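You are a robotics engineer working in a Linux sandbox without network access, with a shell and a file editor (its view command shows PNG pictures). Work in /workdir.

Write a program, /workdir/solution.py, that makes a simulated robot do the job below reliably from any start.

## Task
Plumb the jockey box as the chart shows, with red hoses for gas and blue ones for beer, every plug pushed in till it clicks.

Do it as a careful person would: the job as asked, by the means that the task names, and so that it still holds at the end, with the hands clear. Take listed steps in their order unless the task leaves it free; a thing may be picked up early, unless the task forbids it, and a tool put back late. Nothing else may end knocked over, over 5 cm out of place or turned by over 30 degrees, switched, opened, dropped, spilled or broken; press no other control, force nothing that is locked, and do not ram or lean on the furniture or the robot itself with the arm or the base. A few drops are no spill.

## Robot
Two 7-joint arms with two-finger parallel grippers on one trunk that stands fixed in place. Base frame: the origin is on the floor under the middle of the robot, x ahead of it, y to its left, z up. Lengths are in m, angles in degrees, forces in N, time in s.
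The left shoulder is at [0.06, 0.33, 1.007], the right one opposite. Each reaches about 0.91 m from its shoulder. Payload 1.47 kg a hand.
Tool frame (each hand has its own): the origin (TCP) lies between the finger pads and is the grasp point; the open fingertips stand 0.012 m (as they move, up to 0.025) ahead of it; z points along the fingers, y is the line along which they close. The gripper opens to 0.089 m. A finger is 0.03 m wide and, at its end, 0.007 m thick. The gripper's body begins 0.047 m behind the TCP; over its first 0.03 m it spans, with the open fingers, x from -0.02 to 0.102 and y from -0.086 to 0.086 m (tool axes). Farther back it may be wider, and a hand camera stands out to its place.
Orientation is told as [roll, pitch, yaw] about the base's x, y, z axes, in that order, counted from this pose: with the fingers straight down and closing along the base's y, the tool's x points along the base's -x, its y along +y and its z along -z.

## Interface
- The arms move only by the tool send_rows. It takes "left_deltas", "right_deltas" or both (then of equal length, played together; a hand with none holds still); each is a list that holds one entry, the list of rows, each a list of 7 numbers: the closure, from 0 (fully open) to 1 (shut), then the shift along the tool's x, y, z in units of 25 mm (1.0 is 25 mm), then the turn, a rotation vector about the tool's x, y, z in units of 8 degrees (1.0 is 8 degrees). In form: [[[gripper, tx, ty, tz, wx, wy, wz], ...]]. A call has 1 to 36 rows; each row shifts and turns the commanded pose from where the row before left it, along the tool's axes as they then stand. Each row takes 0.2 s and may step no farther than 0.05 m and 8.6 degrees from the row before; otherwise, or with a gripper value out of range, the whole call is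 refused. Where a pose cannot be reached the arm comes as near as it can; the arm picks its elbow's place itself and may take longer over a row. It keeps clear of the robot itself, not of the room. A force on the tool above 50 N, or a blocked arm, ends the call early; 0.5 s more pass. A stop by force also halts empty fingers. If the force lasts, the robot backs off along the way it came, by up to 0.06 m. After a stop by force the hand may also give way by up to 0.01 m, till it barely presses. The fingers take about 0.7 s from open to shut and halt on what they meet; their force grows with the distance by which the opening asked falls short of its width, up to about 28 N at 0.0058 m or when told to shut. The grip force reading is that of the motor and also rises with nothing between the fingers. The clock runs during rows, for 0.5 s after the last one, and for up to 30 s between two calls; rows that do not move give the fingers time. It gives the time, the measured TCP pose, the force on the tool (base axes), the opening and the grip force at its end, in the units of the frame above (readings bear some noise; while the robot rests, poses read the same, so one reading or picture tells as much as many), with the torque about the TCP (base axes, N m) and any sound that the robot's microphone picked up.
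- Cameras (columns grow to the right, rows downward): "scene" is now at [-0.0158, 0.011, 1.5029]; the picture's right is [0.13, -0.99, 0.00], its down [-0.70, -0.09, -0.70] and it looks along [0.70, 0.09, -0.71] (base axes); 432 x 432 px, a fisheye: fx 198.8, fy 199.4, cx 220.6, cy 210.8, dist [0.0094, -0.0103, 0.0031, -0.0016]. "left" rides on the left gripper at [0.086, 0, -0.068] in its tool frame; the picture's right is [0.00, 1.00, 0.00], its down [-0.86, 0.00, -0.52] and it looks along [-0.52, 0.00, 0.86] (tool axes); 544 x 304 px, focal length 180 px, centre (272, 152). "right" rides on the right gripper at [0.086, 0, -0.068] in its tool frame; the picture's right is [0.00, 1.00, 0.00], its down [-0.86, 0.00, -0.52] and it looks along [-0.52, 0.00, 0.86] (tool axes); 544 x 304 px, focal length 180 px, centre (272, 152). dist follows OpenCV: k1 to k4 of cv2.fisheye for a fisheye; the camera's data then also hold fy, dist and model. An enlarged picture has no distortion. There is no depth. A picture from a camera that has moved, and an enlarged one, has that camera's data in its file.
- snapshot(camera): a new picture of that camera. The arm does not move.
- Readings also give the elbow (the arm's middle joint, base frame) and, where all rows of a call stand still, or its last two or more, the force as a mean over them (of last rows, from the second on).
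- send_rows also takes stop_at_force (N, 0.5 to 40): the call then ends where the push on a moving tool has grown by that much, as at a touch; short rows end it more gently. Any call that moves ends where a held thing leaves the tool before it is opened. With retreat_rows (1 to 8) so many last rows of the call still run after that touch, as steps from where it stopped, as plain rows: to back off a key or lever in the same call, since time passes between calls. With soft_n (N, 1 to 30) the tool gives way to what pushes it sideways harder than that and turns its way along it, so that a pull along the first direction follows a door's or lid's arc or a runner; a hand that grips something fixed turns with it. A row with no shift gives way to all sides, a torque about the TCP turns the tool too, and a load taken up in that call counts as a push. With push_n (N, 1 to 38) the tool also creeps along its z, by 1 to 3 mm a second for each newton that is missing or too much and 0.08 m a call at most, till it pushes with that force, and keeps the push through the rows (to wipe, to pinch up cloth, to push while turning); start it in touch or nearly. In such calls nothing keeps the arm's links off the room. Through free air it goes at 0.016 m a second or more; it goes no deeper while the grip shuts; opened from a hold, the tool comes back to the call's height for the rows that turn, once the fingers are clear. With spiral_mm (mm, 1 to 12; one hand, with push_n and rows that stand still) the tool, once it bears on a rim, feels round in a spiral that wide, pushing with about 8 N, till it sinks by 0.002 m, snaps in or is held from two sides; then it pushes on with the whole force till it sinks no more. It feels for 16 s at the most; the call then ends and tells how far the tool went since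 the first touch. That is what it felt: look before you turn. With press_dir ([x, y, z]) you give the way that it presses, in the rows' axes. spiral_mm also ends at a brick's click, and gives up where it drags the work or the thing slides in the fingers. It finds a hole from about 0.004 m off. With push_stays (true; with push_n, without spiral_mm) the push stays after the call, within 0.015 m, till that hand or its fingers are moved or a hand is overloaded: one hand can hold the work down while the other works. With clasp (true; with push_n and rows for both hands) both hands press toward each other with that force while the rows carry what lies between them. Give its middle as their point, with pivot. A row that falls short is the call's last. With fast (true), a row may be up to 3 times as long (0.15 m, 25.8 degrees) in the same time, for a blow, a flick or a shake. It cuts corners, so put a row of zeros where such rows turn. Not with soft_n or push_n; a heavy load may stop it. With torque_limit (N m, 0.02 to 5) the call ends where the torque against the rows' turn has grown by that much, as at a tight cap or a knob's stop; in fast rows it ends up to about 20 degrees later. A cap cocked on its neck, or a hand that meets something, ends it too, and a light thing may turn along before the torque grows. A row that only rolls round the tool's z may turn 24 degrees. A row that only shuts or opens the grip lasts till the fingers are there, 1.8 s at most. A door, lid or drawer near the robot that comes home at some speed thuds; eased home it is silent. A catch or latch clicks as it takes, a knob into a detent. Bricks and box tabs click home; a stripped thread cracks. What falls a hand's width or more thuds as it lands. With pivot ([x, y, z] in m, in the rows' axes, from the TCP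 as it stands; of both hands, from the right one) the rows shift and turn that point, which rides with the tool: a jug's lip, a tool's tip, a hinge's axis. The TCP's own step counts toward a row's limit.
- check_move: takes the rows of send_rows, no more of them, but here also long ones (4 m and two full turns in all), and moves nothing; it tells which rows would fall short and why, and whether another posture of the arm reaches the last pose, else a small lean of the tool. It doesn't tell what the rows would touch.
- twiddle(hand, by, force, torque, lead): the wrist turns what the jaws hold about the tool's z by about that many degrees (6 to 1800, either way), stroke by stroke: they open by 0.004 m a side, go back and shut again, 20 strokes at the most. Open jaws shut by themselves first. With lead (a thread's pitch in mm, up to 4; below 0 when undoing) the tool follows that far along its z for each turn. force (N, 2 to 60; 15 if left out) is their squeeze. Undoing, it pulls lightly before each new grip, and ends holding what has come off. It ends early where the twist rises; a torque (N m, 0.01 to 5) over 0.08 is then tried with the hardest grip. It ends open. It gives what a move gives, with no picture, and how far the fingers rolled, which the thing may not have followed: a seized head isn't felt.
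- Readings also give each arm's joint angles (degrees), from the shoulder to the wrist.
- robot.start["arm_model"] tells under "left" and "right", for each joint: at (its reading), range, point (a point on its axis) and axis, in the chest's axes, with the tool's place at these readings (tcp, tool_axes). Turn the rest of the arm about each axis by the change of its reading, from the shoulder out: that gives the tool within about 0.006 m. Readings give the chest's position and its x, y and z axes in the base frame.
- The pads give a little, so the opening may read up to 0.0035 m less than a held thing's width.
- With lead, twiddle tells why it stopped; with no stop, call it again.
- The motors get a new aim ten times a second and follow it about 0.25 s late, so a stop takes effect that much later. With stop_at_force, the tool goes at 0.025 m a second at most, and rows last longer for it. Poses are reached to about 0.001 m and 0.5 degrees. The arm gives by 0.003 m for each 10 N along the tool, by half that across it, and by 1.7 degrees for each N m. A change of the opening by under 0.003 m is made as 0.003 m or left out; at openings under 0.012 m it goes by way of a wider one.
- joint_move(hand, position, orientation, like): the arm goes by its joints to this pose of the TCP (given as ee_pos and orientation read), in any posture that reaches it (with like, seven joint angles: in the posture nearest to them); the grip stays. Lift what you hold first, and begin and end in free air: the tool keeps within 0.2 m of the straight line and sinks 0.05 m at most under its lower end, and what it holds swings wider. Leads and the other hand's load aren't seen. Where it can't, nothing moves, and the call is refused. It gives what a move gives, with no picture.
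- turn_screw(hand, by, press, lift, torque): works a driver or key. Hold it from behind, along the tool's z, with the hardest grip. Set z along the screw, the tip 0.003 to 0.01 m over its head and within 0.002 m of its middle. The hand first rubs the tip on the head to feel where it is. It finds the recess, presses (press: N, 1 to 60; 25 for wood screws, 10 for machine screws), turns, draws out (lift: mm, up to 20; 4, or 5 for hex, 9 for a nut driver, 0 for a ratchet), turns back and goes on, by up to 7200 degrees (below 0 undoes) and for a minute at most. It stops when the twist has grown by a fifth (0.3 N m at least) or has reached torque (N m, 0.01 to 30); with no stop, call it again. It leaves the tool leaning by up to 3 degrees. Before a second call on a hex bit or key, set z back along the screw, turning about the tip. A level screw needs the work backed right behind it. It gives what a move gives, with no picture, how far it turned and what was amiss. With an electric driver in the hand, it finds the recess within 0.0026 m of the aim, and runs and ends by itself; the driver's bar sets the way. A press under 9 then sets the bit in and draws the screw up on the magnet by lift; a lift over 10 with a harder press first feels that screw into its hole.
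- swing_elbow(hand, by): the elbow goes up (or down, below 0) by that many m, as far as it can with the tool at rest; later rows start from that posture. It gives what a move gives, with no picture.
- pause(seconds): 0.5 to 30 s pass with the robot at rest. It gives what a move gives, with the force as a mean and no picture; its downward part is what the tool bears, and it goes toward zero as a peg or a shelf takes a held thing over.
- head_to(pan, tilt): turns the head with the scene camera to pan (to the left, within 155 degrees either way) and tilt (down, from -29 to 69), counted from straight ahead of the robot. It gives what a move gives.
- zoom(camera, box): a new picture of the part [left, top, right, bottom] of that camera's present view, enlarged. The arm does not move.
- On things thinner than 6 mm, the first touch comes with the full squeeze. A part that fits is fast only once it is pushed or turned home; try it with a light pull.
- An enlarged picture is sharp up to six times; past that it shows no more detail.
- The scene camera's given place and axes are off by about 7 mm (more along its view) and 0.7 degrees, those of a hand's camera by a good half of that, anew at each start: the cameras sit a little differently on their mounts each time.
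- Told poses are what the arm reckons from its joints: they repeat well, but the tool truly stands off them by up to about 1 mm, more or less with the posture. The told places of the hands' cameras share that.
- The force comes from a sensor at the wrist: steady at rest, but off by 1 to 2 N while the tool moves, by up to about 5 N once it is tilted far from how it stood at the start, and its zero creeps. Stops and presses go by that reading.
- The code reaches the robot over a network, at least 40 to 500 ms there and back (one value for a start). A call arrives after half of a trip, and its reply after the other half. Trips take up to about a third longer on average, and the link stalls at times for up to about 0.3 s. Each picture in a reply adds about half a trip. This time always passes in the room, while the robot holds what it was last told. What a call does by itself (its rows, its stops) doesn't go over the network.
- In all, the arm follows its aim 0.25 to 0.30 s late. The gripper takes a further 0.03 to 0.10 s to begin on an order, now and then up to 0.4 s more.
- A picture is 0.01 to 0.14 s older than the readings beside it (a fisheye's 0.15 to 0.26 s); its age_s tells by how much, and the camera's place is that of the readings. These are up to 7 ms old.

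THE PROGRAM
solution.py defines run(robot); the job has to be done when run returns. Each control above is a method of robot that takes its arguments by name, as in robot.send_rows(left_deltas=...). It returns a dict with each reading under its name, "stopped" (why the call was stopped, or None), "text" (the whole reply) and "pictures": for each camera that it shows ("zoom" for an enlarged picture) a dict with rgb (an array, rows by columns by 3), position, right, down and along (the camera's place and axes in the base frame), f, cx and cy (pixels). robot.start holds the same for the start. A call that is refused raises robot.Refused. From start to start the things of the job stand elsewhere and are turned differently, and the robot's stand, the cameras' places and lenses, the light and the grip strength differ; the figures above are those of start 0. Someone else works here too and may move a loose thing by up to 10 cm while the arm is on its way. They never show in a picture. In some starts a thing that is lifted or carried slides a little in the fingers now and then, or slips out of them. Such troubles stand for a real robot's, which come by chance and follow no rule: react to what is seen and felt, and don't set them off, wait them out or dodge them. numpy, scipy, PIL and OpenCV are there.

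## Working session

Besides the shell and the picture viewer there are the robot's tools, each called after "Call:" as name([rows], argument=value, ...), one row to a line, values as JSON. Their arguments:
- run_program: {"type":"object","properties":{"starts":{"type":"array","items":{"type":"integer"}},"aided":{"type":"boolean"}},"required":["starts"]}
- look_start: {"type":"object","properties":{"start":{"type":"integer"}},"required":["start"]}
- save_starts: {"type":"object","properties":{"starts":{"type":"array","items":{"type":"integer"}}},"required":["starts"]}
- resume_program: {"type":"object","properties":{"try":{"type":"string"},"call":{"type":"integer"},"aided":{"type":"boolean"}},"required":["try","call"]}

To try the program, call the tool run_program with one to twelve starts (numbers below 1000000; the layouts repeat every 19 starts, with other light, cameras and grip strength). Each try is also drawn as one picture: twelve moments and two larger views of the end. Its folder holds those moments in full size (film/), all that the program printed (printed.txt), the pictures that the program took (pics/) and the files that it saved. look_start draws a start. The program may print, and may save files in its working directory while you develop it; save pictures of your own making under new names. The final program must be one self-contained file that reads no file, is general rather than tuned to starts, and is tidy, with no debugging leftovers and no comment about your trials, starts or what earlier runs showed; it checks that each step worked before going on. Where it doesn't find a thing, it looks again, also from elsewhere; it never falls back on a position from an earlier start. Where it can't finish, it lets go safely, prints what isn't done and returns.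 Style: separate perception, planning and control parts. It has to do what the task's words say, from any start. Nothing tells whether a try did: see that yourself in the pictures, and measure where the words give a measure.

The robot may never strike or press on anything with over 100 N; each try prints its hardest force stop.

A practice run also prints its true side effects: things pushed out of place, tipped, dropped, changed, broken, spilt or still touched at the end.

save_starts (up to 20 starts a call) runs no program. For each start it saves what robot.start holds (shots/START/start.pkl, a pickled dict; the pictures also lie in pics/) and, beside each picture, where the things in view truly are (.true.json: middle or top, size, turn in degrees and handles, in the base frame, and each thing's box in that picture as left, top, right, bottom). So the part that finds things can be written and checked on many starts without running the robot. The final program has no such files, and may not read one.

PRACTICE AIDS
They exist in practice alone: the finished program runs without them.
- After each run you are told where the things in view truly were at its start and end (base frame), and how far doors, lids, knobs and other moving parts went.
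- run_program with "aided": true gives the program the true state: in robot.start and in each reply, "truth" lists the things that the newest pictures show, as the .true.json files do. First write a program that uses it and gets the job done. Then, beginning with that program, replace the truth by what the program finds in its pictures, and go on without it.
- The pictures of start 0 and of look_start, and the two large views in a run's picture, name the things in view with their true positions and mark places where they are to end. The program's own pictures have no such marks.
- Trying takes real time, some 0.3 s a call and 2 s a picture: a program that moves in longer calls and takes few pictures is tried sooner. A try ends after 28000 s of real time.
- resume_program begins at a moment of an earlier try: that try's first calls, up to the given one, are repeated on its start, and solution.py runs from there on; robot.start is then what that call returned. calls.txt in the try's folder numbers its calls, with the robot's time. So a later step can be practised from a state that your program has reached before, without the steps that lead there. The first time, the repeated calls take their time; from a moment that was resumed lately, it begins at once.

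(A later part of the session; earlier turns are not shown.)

```bash
cd /workdir && cat > svm.py <<'E'
import sys,glob,cv2,numpy as np
d=sorted(glob.glob(f'/workdir/runs/*_start{sys.argv[1]}'))[-1] if sys.argv[1].isdigit() else sys.argv[1]
ks=[int(k) for k in sys.argv[2:]] or range(1,len(glob.glob(d+'/sv*.jpg'))+1)
cols=2 if len(ks)<=4 else 3 if len(ks)<=12 else 4
W=1680//cols; ims=[]
for k in ks:
    a=cv2.imread(f'{d}/sv{k:02d}.jpg')[120:900,150:1550]
    a=cv2.resize(a,(W,int(W*780/1400)),interpolation=cv2.INTER_AREA); cv2.putText(a,str(k),(5,25),0,0.8,(0,255,255),2); ims.append(a)
while len(ims)%cols: ims.append(ims[0]*0)
cv2.imwrite('/workdir/v/sv.png',np.vstack([np.hstack(ims[i:i+cols]) for i in range(0,len(ims),cols)]))
E
python svm.py 59 1 2 3 4 5 6 7 9 10 11 12 13
```

```text
(no output)
```

View /workdir/v/sv.png

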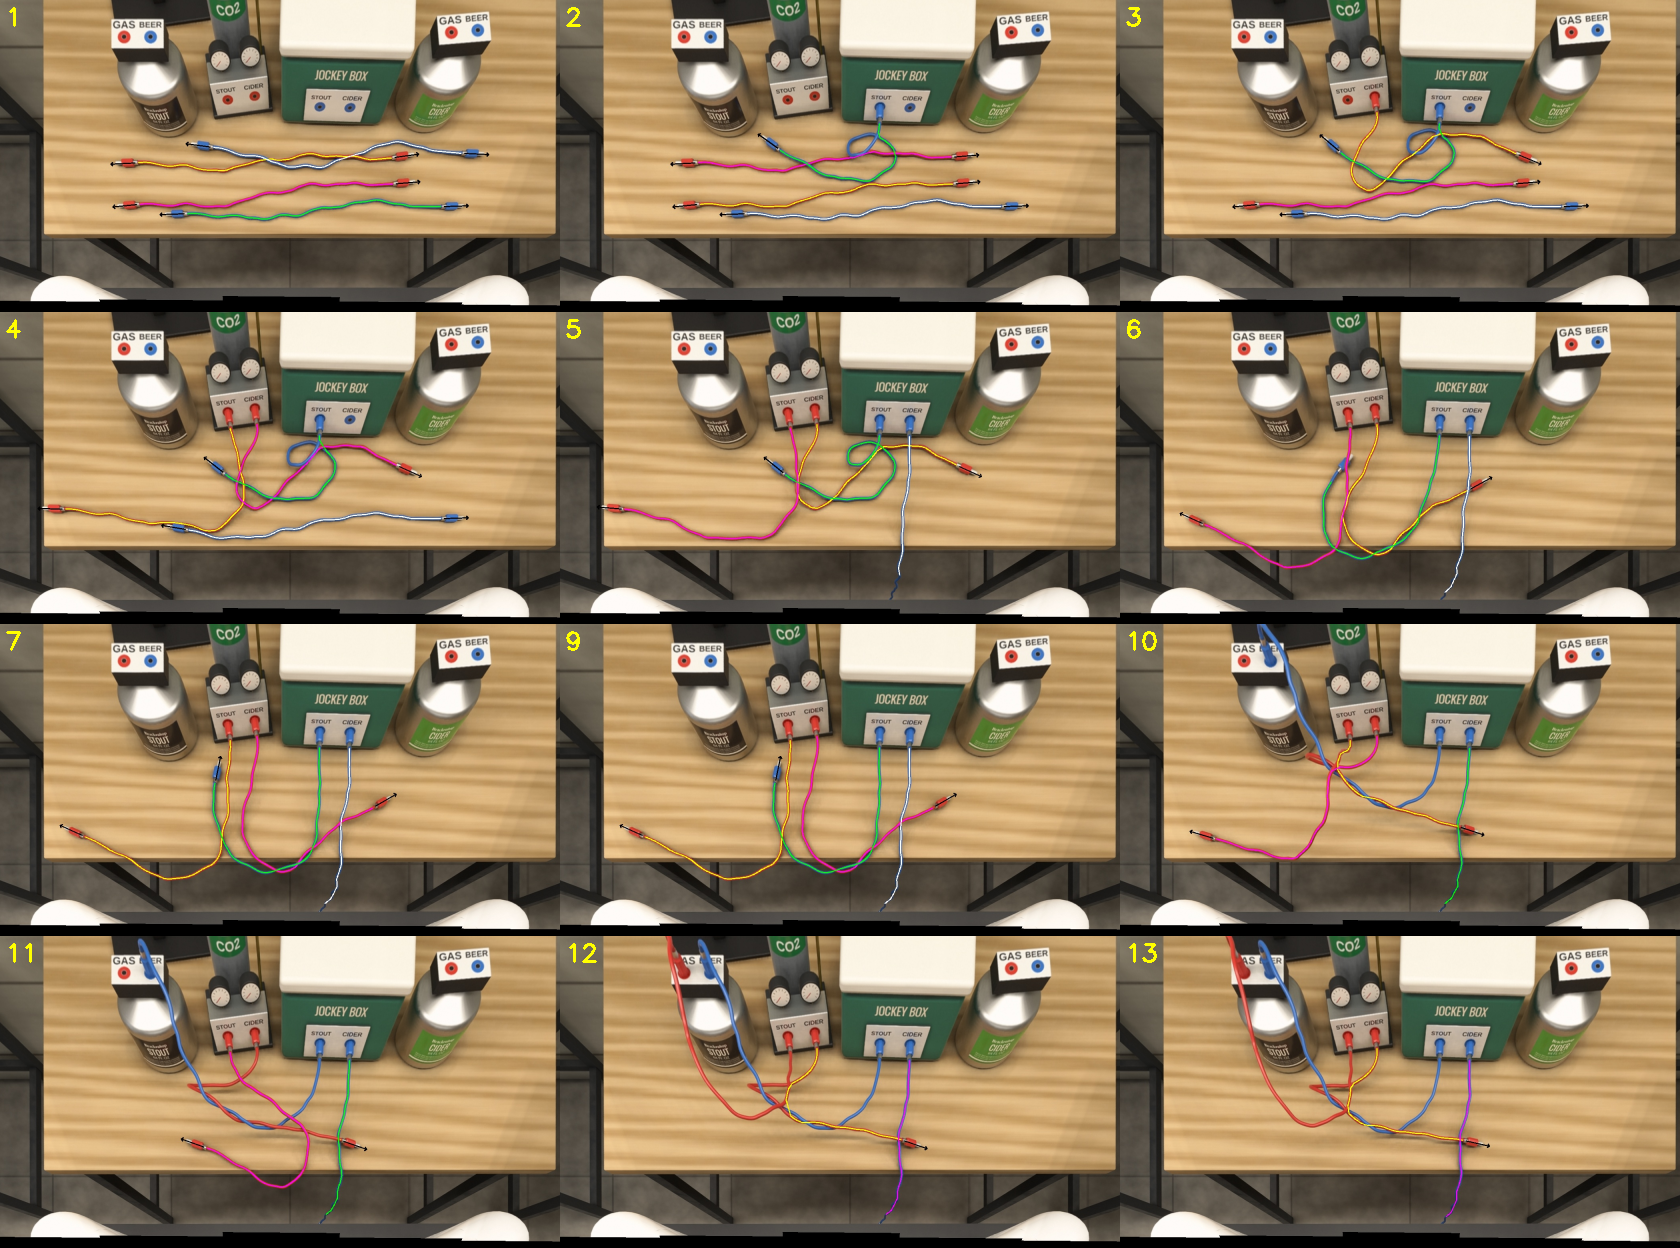

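```bash
cd /workdir && awk '/^SURVEY 12 /,/^SURVEY 13 /' runs/022_start59/log.txt | sed 's/ T\[.*q\[[-0-9, ]*\]//' | cut -c1-200 | head -12;  awk '/^SURVEY 6 /,/^SURVEY 7 /' runs/022_start60/log.txt | sed 's/ T\[.*q\[[-0-9, ]*\]//' | cut -c1-250 | tail -12; python svm.py 60 1 2 3 4 5 6 7 8 9 10 13 15
```

```text
SURVEY 12 call 435 {'red': inf, 'blue': inf} ['r S(reg,cider)-P(0.36,-0.19,-109,0.80) 0.476', 'b S(box,cider)-none 0.373']
PLAN right red hose 0.06 [ 0.382 -0.114  0.744] [-101.    0.] 0.026 ->  [ 0.436 -0.166  0.76 ] [-101.    0.]
   t728.8 r [0.2005, -0.5499, 1.1304] [-0.1, -0.1, -44.8] F[-0.1, 0.2, 0.1]  
   t732.2 r [0.3839, -0.1137, 1.0616] [0.2, -8.4, -101.1] F[0.2, 0.0, 0.6]  
   t743.5 r [0.381, -0.1138, 0.7927] [-0.3, 0.1, -101.0] F[-0.4, 0.3, 0.2] {'stop_at_force': 8} 
   t745.2 r [0.3818, -0.1132, 0.7673] [0.2, 0.2, -100.5] F[0.1, 0.1, 0.5] {'stop_at_force': 8} 
   t747.4 r [0.3829, -0.1144, 0.751] [-0.3, -0.5, -101.0] F[-0.5, 0.3, 2.8] {'stop_at_force': 4} ["stopped in row 7 (right hand): the force on the tool changed by as much as was asked; the commanded p
TROUBLE the right hand was stopped on its way
   t748.2 r [0.3829, -0.1145, 0.751] [-0.3, -0.5, -101.0] F[-0.3, 0.5, 2.7]  
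   t752.0 r [0.3823, -0.1145, 0.8309] [0.2, 0.1, -101.0] F[-0.1, 0.3, -0.1] {'stop_at_force': 8} 
   t756.9 r [0.2001, -0.5508, 1.1289] [0.3, 0.2, -44.7] F[-0.3, 0.4, 0.1]  
SURVEY 13 call 456 {'red': inf, 'blue': inf} ['r S(reg,cider)-P(0.36,-0.19,-103,0.88) 0.475', 'b S(box,cider)-none 0.378']
   t460.0 l [0.4217, 0.0188, 0.7437] [-0.1, 0.0, -58.2] F[-0.1, -1.5, 2.0]  
   touch 0.5 [-0.4  0.3]
   t460.9 l [0.4215, 0.0192, 0.7437] [-0.1, 0.1, -58.2] F[-0.4, -0.5, 0.6]  
   t462.2 l [0.4216, 0.019, 0.7437] [-0.1, 0.0, -58.1] F[0.2, -0.5, -0.2]  
   t469.8 l [0.3833, 0.0882, 0.8812] [0.0, -0.3, -57.9] F[7.2, -0.5, -4.3] {'stop_at_force': 10} ["stopped in row 6 (left hand): the force on the tool changed by as much as was asked; the commanded pose now lies on the row's line, as far along as the
TROUBLE the left hand was stopped on its way
   t475.2 l [0.418, 0.0178, 0.7939] [0.0, 0.0, -57.6] F[0.0, -0.3, -0.1] {'stop_at_force': 10} 
   t478.5 l [0.422, 0.0189, 0.7456] [0.0, 0.0, -58.1] F[-0.2, -0.5, -0.3] {'stop_at_force': 4} 
   t479.6 l [0.4219, 0.0189, 0.7457] [0.0, 0.0, -58.1] F[0.1, -0.7, -0.3]  
   t483.6 l [0.4215, 0.0185, 0.8263] [0.0, -0.1, -57.6] F[0.3, -0.6, -0.2] {'stop_at_force': 8} 
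   t489.3 l [0.2025, 0.5503, 1.1321] [0.1, 0.1, 44.8] F[0.2, -0.6, 0.0]  
SURVEY 7 call 299 {'red': 44.4, 'blue': inf} ['r S(reg,stout)-P(0.50,-0.27,-68,0.97) 0.656', 'r S(reg,cider)-none 0.618', 'b S(box,cider)-P(0.50,-0.51,-93,0.98) 0.659']
```

View /workdir/v/sv.png

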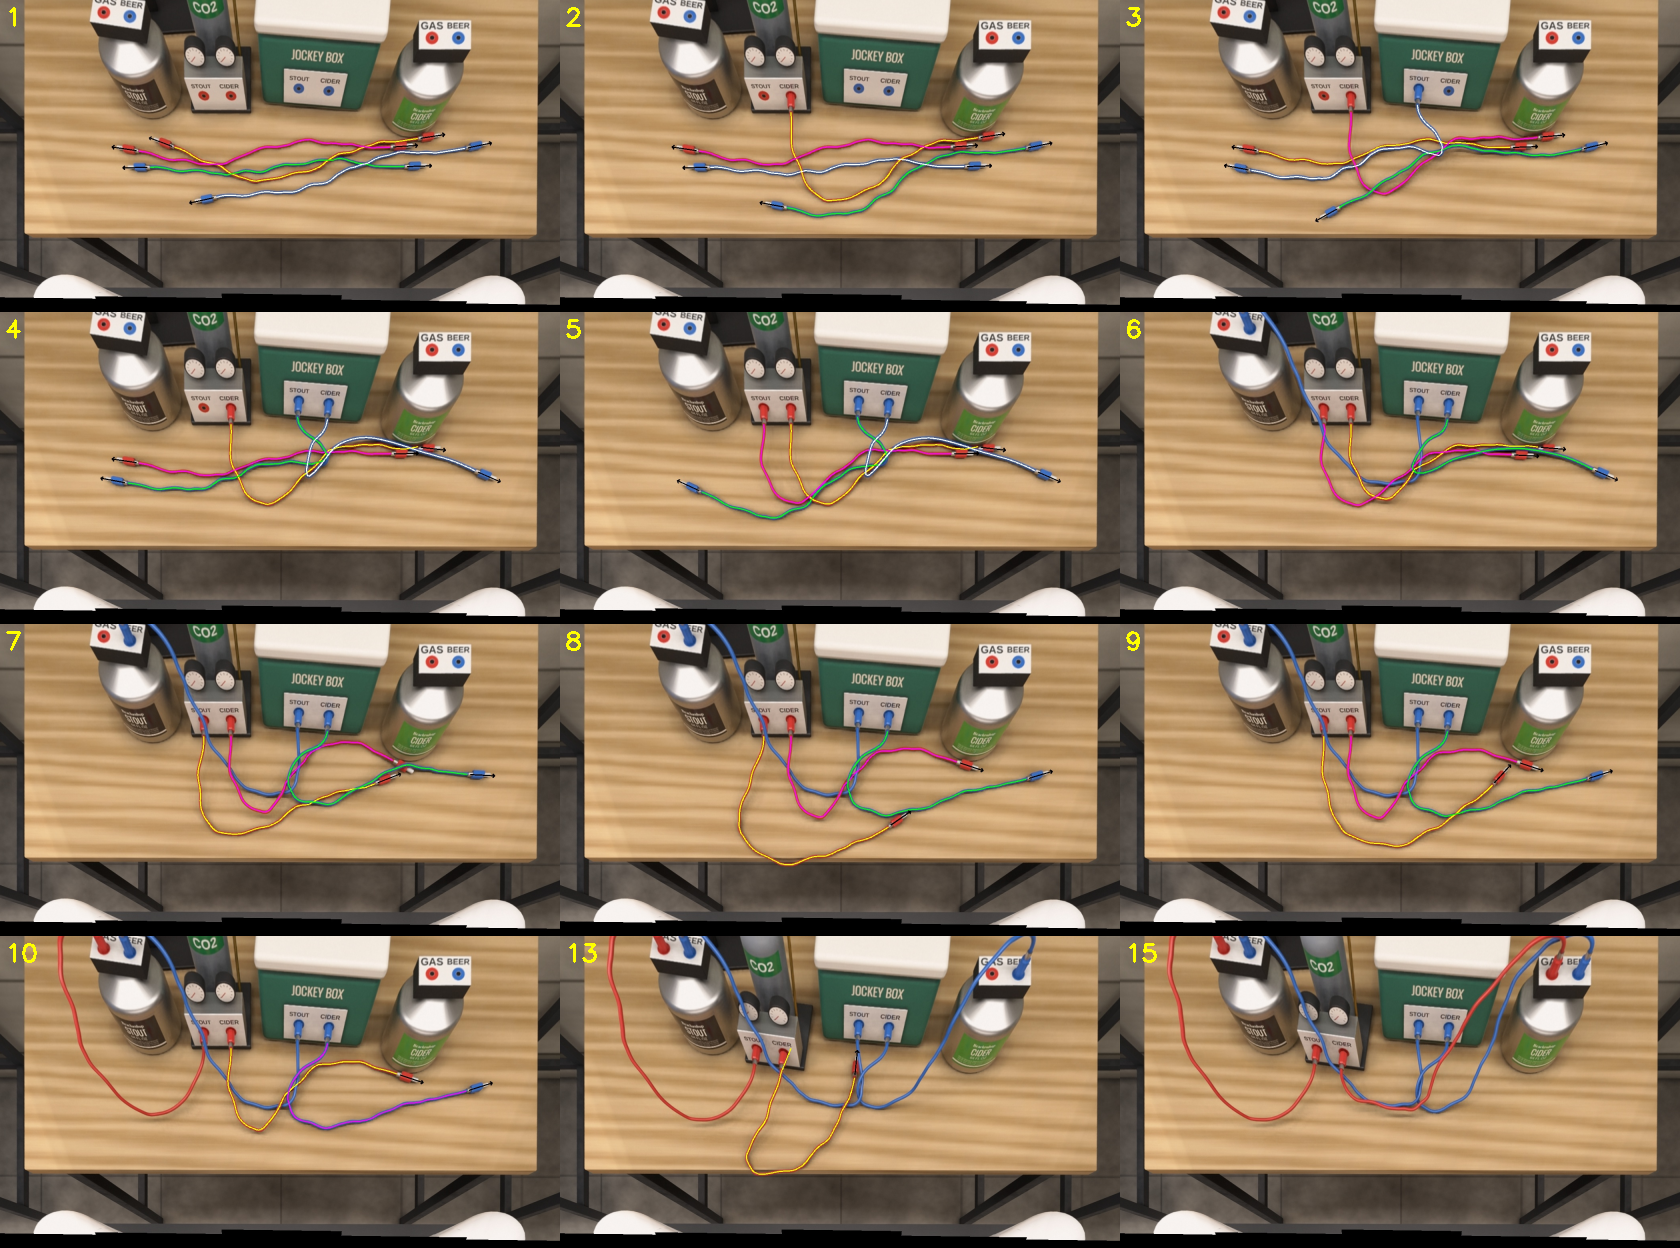

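```bash
cd /workdir && ls && wc -l src/*.py && cat src/0_head.py src/2_hoses.py
```

```text
armdev.py
dev.py
devtail.py
ds.py
e1.py
e2.py
e3.py
ed.py
exp.py
exp1.py
lib0.py
mk.py
mont.py
pics
runs
shots
sm.py
sol.py
solution.py
src
start0
svm.py
t1.py
t10.py
t11.py
t2.py
t3.py
t4.py
t5.py
t6.py
t7.py
t8.py
t9.py
v
viz.py
   76 src/0_head.py
  398 src/1_perception.py
  227 src/2_hoses.py
   35 src/3_bench.py
  138 src/4_model.py
  270 src/5_plans.py
  158 src/6_control.py
  244 src/7_job.py
 1546 total
"""Plumb the jockey box: regulator -red- keg GAS and keg BEER -blue- jockey box, for stout and cider.

The file has four parts: perception (pictures to sockets, plugs and hoses), planning (what to
take, with which hand, along which way), control (moves and force work) and the job itself.
All lengths are in metres and all places in the robot's base frame.
"""
import itertools
from dataclasses import dataclass, field

import cv2
import numpy as np
from scipy import ndimage, optimize, sparse
from scipy.sparse import csgraph
from scipy.spatial import cKDTree
from scipy.spatial.transform import Rotation

HANDS = ("left", "right")
SIDE = {"left": 1.0, "right": -1.0}
COLOURS = ("red", "blue")
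DRINKS = ("stout", "cider")
UP = np.array([0.0, 0.0, 1.0])

# A plug along its axis, counted from the front face of its body.
STEM_END, BODY_END, FERRULE_END = 0.016, -0.030, -0.039
STEM_RADIUS, BODY_RADIUS, FERRULE_RADIUS = 0.004, 0.0085, 0.0055
HOSE_RADIUS, HOSE_LENGTH = 0.004, 0.650

# For each kind of fixture: the colours of its two sockets, their spacing and their height.
KINDS = {
    "regulator": (("red", "red"), 0.064, 0.052),
    "box": (("blue", "blue"), 0.070, 0.060),
    "keg": (("red", "blue"), 0.052, 0.166),
}
# Their shapes as blocks: front and rear (counted from the sockets), width and height.
BLOCKS = {"regulator": [(0.0, 0.16, 0.15, 0.135), (0.018, 0.16, 0.15, 0.27)], "box": [(0.0, 0.35, 0.26, 0.27)]}
RING_RADIUS = 0.013
KEG_RADIUS = 0.073


class Trouble(Exception):
    """A step did not work out; the robot is free to try again."""


def unit(v):
    v = np.asarray(v, float)
    return v / (np.linalg.norm(v, axis=-1, keepdims=True) + 1e-12)


def heading(angle):
    """The level unit vector at this angle from straight ahead."""
    return np.array([np.cos(angle), np.sin(angle), 0.0])


def bearing(v):
    return float(np.arctan2(v[1], v[0]))


def wrap(angle):
    return (angle + np.pi) % (2 * np.pi) - np.pi


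def turn(rotvec):
    return Rotation.from_rotvec(rotvec).as_matrix()


def rotvec_of(matrix):
    return Rotation.from_matrix(matrix).as_rotvec()


def arc_lengths(points):
    return np.r_[0.0, np.cumsum(np.linalg.norm(np.diff(points, axis=0), axis=1))]


def ramp(x, low, high):
    return np.clip((x - low) / (high - low), 0.0, 1.0)


# ---- Hoses ---------------------------------------------------------------------------

@dataclass(eq=False)
class Socket:
    fixture: Fixture
    index: int
    filled: bool = False

    @property
    def point(self):
        return self.fixture.points[self.index]

    @property
    def colour(self):
        return self.fixture.colours[self.index]

    @property
    def drink(self):
        return self.fixture.drinks[self.index]

    @property
    def on_keg(self):
        return self.fixture.kind == "keg"

    def at(self, distance):
        return self.point + distance * self.fixture.inward

    def __str__(self):
        return f"the {self.colour} {self.drink} socket of the {self.fixture.kind}"


@dataclass(eq=False)
class Hose:
    """A traced hose; an end is a Plug, a filled Socket or None where it runs out of sight."""
    colour: str
    ends: tuple
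    path: np.ndarray

    def other(self, end):
        return self.ends[1] if end is self.ends[0] else self.ends[0]

    def path_from(self, end):
        return self.path if end is self.ends[0] else self.path[::-1]


def centre_lines(rgb, level):
    """Points on the middle lines of the tubes in a colour map, with their directions."""
    shaded = level * rgb.max(-1) / max(np.percentile(rgb.max(-1)[level > 0.5], 70), 1)
    dx, dy, dxx, dxy, dyy = (ndimage.gaussian_filter(shaded, 2.2, order=order)
                             for order in ((0, 1), (1, 0), (0, 2), (1, 1), (2, 0)))
    rows, columns = np.nonzero(level > 0.5)
    dx, dy, dxx, dxy, dyy = (d[rows, columns] for d in (dx, dy, dxx, dxy, dyy))
    along = 0.5 * np.arctan2(2 * dxy, dxx - dyy)
    bulge = np.hypot((dxx - dyy) / 2, dxy) - (dxx + dyy) / 2
    across = np.column_stack([-np.sin(along), np.cos(along)])
    shift = (dx * across[:, 0] + dy * across[:, 1]) / np.maximum(bulge, 1e-6)
    crest = (bulge > 0.015) & (np.abs(shift) < 0.75) & (np.abs(dxx + dyy) < 1.5 * bulge)
    points = (np.column_stack([columns, rows]) + shift[:, None] * across)[crest]
    tree, free, kept = cKDTree(points), np.ones(len(points), bool), []
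    for i in np.argsort(-bulge[crest]):
        if free[i]:
            kept.append(i)
            free[tree.query_ball_point(points[i], 2.5)] = False
    return points[kept], along[crest][kept]


class Tracer:
    """Finds the smoothest ways along the hoses of one colour in a top view of 1 mm a pixel."""

    def __init__(self, top, table, colour, covered, ends):
        self.top, self.table, self.colour, self.ends = top, table, colour, ends
        level = colour_map(top.rgb, colour)
        bodies = np.zeros(level.shape, np.uint8)
        for end in ends:
            line = np.round(top.project([end.at(-0.004), end.at(BODY_END + 0.004)])).astype(int)
            cv2.line(bodies, tuple(line[0]), tuple(line[1]), 1, 19)
        points, angles = centre_lines(top.rgb, level * (1 - bodies))
        self.count = len(points)
        roots = np.array([top.project(end.at(FERRULE_END)) for end in ends])
        outward = np.array([bearing(top.project(end.at(FERRULE_END - 0.01)) - root) for end, root in zip(ends, roots)])
        self.points = np.vstack([points, points, roots, roots])
        angles = np.r_[angles, angles + np.pi, outward, outward + np.pi]
        passable = np.maximum(level, 0.9 * np.maximum(covered, bodies))
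        self.links, self.costs = self.link(angles, cv2.dilate(passable, np.ones((2, 2))))

    def link(self, angles, passable):
        """Join points that a hose could run through one after the other; bends and gaps cost."""
        pairs = cKDTree(self.points).query_pairs(190, output_type="ndarray")
        start, stop = np.vstack([pairs, pairs[:, ::-1]]).T
        chord = self.points[stop] - self.points[start]
        length, direction = np.linalg.norm(chord, axis=1), np.arctan2(chord[:, 1], chord[:, 0])
        first, last = wrap(angles[start] - direction), wrap(angles[stop] - direction)
        good = (length > 5) & (np.abs(first) < 0.7) & (np.abs(last) < 0.7)
        start, stop, chord, length, first, last = (a[good] for a in (start, stop, chord, length, first, last))
        steps = np.linspace(0.03, 0.97, 20)[:, None]
        gap = 1 - sample(passable, self.points[start][:, None] + steps * chord[:, None]).mean(1)
        costs = (40 * (first ** 2 + first * last + last ** 2) / length + 0.3 * gap * length
                 + 0.002 * length + 0.03 * np.maximum(length - 16, 0))
        good = gap * length < 40
        return np.array([start[good], stop[good]]), costs[good]

    def trace(self, first, second, taken):
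        """The way from one end to another (or as far as it goes), avoiding points already taken."""
        size = len(self.points)
        span = np.linalg.norm(np.subtract(*self.points[self.links]), axis=1)
        graph = sparse.csr_matrix((self.costs + 0.05 * span * taken[self.links[1]], self.links), (size, size))
        source = 2 * self.count + first
        costs, before = csgraph.dijkstra(graph, indices=source, return_predecessors=True)
        if second is None:
            run = np.zeros(size)
            for node in np.argsort(costs)[1:np.isfinite(costs).sum()]:
                run[node] = run[before[node]] + np.linalg.norm(self.points[node] - self.points[before[node]])
            node = int(np.argmax(np.where(run < 1000 * HOSE_LENGTH, 0.05 * run - costs, -np.inf)))
        else:
            node = 2 * self.count + len(self.ends) + second
        cost, nodes = costs[node], [node]
        while before[nodes[-1]] >= 0:
            nodes.append(before[nodes[-1]])
        pixels = self.points[nodes[::-1]]
        run = arc_lengths(pixels)
        even = np.linspace(0, run[-1], int(run[-1] / 2) + 2)
        return cost, np.column_stack([np.interp(even, run, pixels[:, k]) for k in (0, 1)])

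    def hose(self, first, second, pixels):
        """Lift a way into space: a hose comes down to the table some way from a socket."""
        ends = (self.ends[first], None if second is None else self.ends[second])
        run, heights = arc_lengths(pixels) / 1000, np.full(len(pixels), self.table + HOSE_RADIUS)
        for end, distance in zip(ends, (run, run[-1] - run)):
            if isinstance(end, Socket):
                heights += (end.point[2] - self.table) * (1 + np.cos(np.pi * ramp(distance, 0, 0.16))) / 2
        rays = self.top.ray(pixels)
        return Hose(self.colour, ends, self.top.position + rays * ((heights - self.top.position[2]) / rays[:, 2])[:, None])

    def explain(self, pairs, whole):
        """Trace these pairs of ends; the cost says how badly they explain the picture."""
        taken, total, hoses = np.zeros(len(self.points), bool), 0.0, []
        distance = np.full(len(self.points), np.inf)
        for first, second in pairs:
            cost, pixels = self.trace(first, second, taken)
            hose = self.hose(first, second, pixels)
            excess = arc_lengths(hose.path)[-1] - HOSE_LENGTH
            if second is None:
                total += 6 - 20 * min(excess, 0)
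            else:
                spread = 0.008 + 0.008 * sum(isinstance(end, Socket) for end in hose.ends)
                total += 3 * np.log1p((excess / spread) ** 2 / 2) + 30 * abs(excess)
            total += min(cost, 60)
            distance = np.minimum(distance, cKDTree(pixels).query(self.points)[0])
            taken = distance < 3
            hoses.append(hose)
        return total + whole * 0.15 * np.sum(distance[:self.count] > 6), hoses


def pairings(ends, hoses):
    """All ways to share these ends out among at most so many hoses."""
    if not ends:
        yield []
    elif hoses:
        for mate in ends[1:] + [None]:
            for rest in pairings([end for end in ends[1:] if end != mate], hoses - 1):
                yield [(ends[0], mate)] + rest


def trace_hoses(top, table, colour, covered, ends, count):
    """The `count` unfinished hoses of one colour, and by how much no other pairing explains them."""
    if not ends:
        return [], 0.0
    tracer = Tracer(top, table, colour, covered, ends)
    results = []
    for pairs in pairings(list(range(len(ends))), count):
        if not any(second is not None and isinstance(ends[first], Socket) and isinstance(ends[second], Socket)
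                   for first, second in pairs):
            results.append(min((tracer.explain(order, count == 2) for order in itertools.permutations(pairs)),
                               key=lambda result: result[0]))
    results.sort(key=lambda result: result[0])
    return results[0][1], results[1][0] - results[0][0] if len(results) > 1 else np.inf


@dataclass
class Survey:
    """What lies on the table: loose plugs, unfinished hoses and every spot that shows a hose."""
    plugs: list
    hoses: list
    certainty: dict
    clutter: np.ndarray

    def hose_of(self, end):
        return next((hose for hose in self.hoses if any(end is other for other in hose.ends)), None)


def blank_out(top, points, radius):
    """A mask of the top view that covers what stands at these points."""
    mask = np.zeros(top.rgb.shape[:2], np.uint8)
    for point in points:
        scale = top.f / (top.position[2] - point[2])
        cv2.circle(mask, tuple(np.round(top.project(point)).astype(int)), int(radius * scale), 1, -1)
    return mask


def survey_table(top, table, table_colour, sockets):
    """Read the loose plugs and the unfinished hoses from a top view of the whole table."""
    rgb = top.rgb.copy()
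    rgb[blank_out(top, [socket.point for socket in sockets], RING_RADIUS + 0.003) > 0] = 0
    rgb[blank_out(top, [socket.at(-0.02) for socket in sockets if socket.filled], 0.012) > 0] = 0
    top = View(rgb, top.position, top.axes, top.f, top.centre)
    masks = {}
    for colour in COLOURS:
        mask = (colour_map(rgb, colour) > 0.5).astype(np.uint8)
        masks[colour] = mask & ~cv2.dilate(cv2.morphologyEx(mask, cv2.MORPH_OPEN, np.ones((40, 40))), np.ones((31, 31)))
        rgb[mask > masks[colour]] = 0
    kegs = {id(socket.fixture): socket.fixture.middle for socket in sockets if socket.on_keg}.values()
    hidden = blank_out(top, [np.r_[keg[:2], table + rise] for keg in kegs for rise in (0, 0.05, 0.1)], KEG_RADIUS)
    survey = Survey([], [], {}, top.at_height(np.argwhere((masks["red"] | masks["blue"])[::2, ::2])[:, ::-1] * 2,
                                               table + HOSE_RADIUS))
    for colour, other in zip(COLOURS, COLOURS[::-1]):
        filled = [socket for socket in sockets if socket.filled and socket.colour == colour]
        done = {socket.drink for socket in filled if socket.on_keg}
        plugs = find_plugs(top, table, colour, table_colour)[:4 - len(filled)]
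        plugs = [plug for plug in plugs if plug.score > 0.76]
        covered = np.maximum(hidden, cv2.dilate(masks[other], np.ones((5, 5))))
        ends = [socket for socket in filled if socket.drink not in done] + plugs
        hoses, survey.certainty[colour] = trace_hoses(top, table, colour, covered, ends, 2 - len(done))
        survey.plugs += plugs
        survey.hoses += hoses
    return survey
```

```bash
cd /workdir && cat src/3_bench.py src/4_model.py
```

```text
@dataclass
class Bench:
    """The table and what stands on it."""
    table: float
    fixtures: list
    colour: np.ndarray = None
    outline: np.ndarray = None
    sockets: list = field(default_factory=list)

    def inside(self, point):
        """How far a point lies within the table's edge."""
        return cv2.pointPolygonTest(self.outline.astype(np.float32), (float(point[0]), float(point[1])), True)

    def keg_socket(self, socket):
        """The socket that the chart joins to this one of the regulator or the box."""
        return next(other for other in self.sockets
                    if other.on_keg and (other.colour, other.drink) == (socket.colour, socket.drink))


def table_view(views, table):
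    return top_view(views, table + BODY_RADIUS, (0.05, 1.0), (-0.85, 0.85), 0.001)


def close_up(view, point, bench, half=0.06):
    """A top view of the table round a point, from a hand's camera."""
    return top_view([view], bench.table + BODY_RADIUS, (point[0] - half, point[0] + half),
                    (point[1] - half, point[1] + half), 0.0005)


def clutter_of(top, table):
    """Every spot of a top view that shows a hose or a plug."""
    mask = sum(colour_map(top.rgb, colour) for colour in COLOURS) > 0.5
    mask = cv2.morphologyEx(mask.astype(np.uint8), cv2.MORPH_OPEN, np.ones((3, 3)))
    return top.at_height(np.argwhere(mask[::2, ::2])[:, ::-1] * 2, table + HOSE_RADIUS)


# ======================================================================================
# Planning
# ======================================================================================
# A pose is (x, y, z, yaw, pitch, roll) of the point between a hand's fingertips. At pitch 0
# the fingers point down and the camera is behind them, seen along the yaw. A plug is held
# across the fingers with its tip pointing away from the camera. The hand leans back from
# the plug, most of all for the tall box, to keep the gripper's body off the panel, and it
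# rolls about the plug where something stands close beside it.

HOLD_POINT = np.array([0.0, 0.0, 0.0213])
HOLD_DISTANCE = -0.019
LEANS = {"regulator": np.radians(16), "box": np.radians(24), "keg": np.radians(16)}
FINGERS_DOWN = np.diag([-1.0, 1.0, -1.0])


def pose_at(point, yaw, pitch=0.0, roll=0.0):
    return np.r_[point, yaw, pitch, roll]


def moved(pose, shift):
    return pose + np.r_[shift, 0, 0, 0]


def axes_at(yaw, pitch, roll=0.0):
    return Rotation.from_euler("yxz", np.stack(np.broadcast_arrays(pitch, roll, yaw), -1)).as_matrix()


def tool_of(pose):
    """The TCP and the tool's axes for a pose, or for many."""
    axes = axes_at(*pose[..., 3:].T) @ FINGERS_DOWN
    return pose[..., :3] - axes @ HOLD_POINT, axes


def plug_axes(pose, socket):
    """The directions (along, left, up) of a plug that a hand at this pose holds before a socket."""
    return axes_at(pose[3], np.pi / 2 * socket.on_keg, pose[5])


def through(start, waypoints, step=0.035, twist=0.125):
    """Poses in even steps from `start` through the waypoints."""
    poses = []
    for stop in waypoints:
        change = stop - start
        count = max(1, int(np.ceil(max(np.linalg.norm(change[:3]) / step, np.linalg.norm(change[3:]) / twist))))
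        poses.append(start + change * np.arange(1, count + 1)[:, None] / count)
        start = stop
    return np.vstack(poses)


def park_pose(hand):
    """Where a hand waits, out of the head camera's way."""
    return pose_at([0.20, 0.55 * SIDE[hand], 1.13], SIDE[hand] * np.pi / 4)


def fingertip_drop(pose, opening):
    """How far the lowest corner of a fingertip is below the point between the fingertips."""
    return 0.003 * np.cos(pose[4]) + 0.015 * abs(np.sin(pose[4])) + (opening / 2 + 0.007) * abs(np.sin(pose[5]))


@dataclass
class Grip:
    """How a plug sits in a hand: the lean, and its tip's place (along, left, up) from the fingers."""
    lean: float
    tip: np.ndarray

    @classmethod
    def at(cls, pose, height):
        """The grip on a lying plug when the hand is at this pose, so high over the table."""
        return cls(-pose[4], np.array([STEM_END - HOLD_DISTANCE, 0.0, BODY_RADIUS - height]))

    @property
    def middle(self):
        """The place of the middle of the plug's body."""
        return self.tip - [STEM_END - BODY_END / 2, 0, 0]

    def slipped(self, shift, tilt):
        """The grip after the plug has shifted and tilted about its middle."""
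        return Grip(self.lean + tilt, (self.middle + shift) @ turn([0, tilt, 0]) + self.tip - self.middle)

    def pose_before(self, socket, like, gap):
        """The pose with the plug's tip this far before a socket, turned about the plug `like` another."""
        pose = pose_at(socket.at(-gap), like[3], np.pi / 2 * socket.on_keg - self.lean, like[5])
        return moved(pose, -plug_axes(pose, socket) @ self.tip)


# ---- Room for the hand ---------------------------------------------------------------

# The hand with its jaws nearly shut, as balls (x, y, z, radius) in the tool's frame.
HAND_SHAPE = np.array([(x, side * y, z, radius) for side in (1, -1) for x, y, z, radius in [
    (0, 0.011, 0.012, 0.014), (0, 0.015, -0.012, 0.015), (0, 0.045, -0.048, 0.016),
    (0, 0.024, -0.078, 0.027), (0, 0.024, -0.11, 0.027), (0, 0.024, -0.14, 0.027),
    (-0.04, 0.01, -0.088, 0.017), (-0.04, 0.01, -0.125, 0.017),
    (0, 0.012, -0.18, 0.04), (0, 0, -0.23, 0.042), (0, 0, -0.28, 0.05),
    (0.088, 0, -0.072, 0.02), (0.05, 0, -0.11, 0.016)]])


def distance_to_fixtures(points, bench):
    """How far these points are from the kegs, the regulator, the box and the plugs in them."""
    def outside(*excess):
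        return np.linalg.norm(np.maximum(excess, 0), axis=0) + np.minimum(np.max(excess, axis=0), 0)

    height, distances = points[..., 2] - bench.table, []
    for fixture in bench.fixtures:
        offset = points - fixture.middle
        if fixture.kind == "keg":
            away = np.linalg.norm(offset[..., :2], axis=-1)
            distances += [outside(away - KEG_RADIUS, height - 0.115), outside(away - 0.06, offset[..., 2])]
        for front, rear, width, top in BLOCKS.get(fixture.kind, ()):
            distances.append(outside(np.abs(offset @ fixture.back - (front + rear) / 2) - (rear - front) / 2,
                                     np.abs(offset @ np.cross(fixture.back, UP)) - width / 2, height - top))
    for socket in bench.sockets:
        if socket.filled:
            distances += [np.linalg.norm(points - socket.at(-run), axis=-1) - 0.009 for run in (0.01, 0.025, 0.04)]
    return np.min(distances, axis=0)


def clearance(poses, bench):
    """The least distance of the hand from the fixtures at each of these poses."""
    tcps, axes = tool_of(np.atleast_2d(poses))
    balls = tcps[:, None] + np.einsum("nij,bj->nbi", axes, HAND_SHAPE[:, :3])
    return (distance_to_fixtures(balls, bench) - HAND_SHAPE[:, 3]).min(1)


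def way_is_clear(waypoints, bench, margin=0.006, loaded=False):
    poses = np.vstack([waypoints[0], through(waypoints[0], waypoints[1:], step=0.012)])
    tips = poses[3:, :3] + 0.033 * axes_at(poses[3:, 3], poses[3:, 4] + LEANS["keg"])[..., 0]
    if loaded and distance_to_fixtures(tips, bench).min() < 0.004:
        return False
    return clearance(poses, bench).min() > margin


def finger_room(point, axis, clutter, inner):
    """How far from a grasp's middle line the nearest thing lies that a finger could land on."""
    offset = (clutter - point)[:, :2]
    along, across = offset @ axis[:2], np.abs(offset @ np.cross(UP, axis)[:2])
    return float(np.min(across[(np.abs(along) < 0.018) & (across > inner)], initial=0.05))
```

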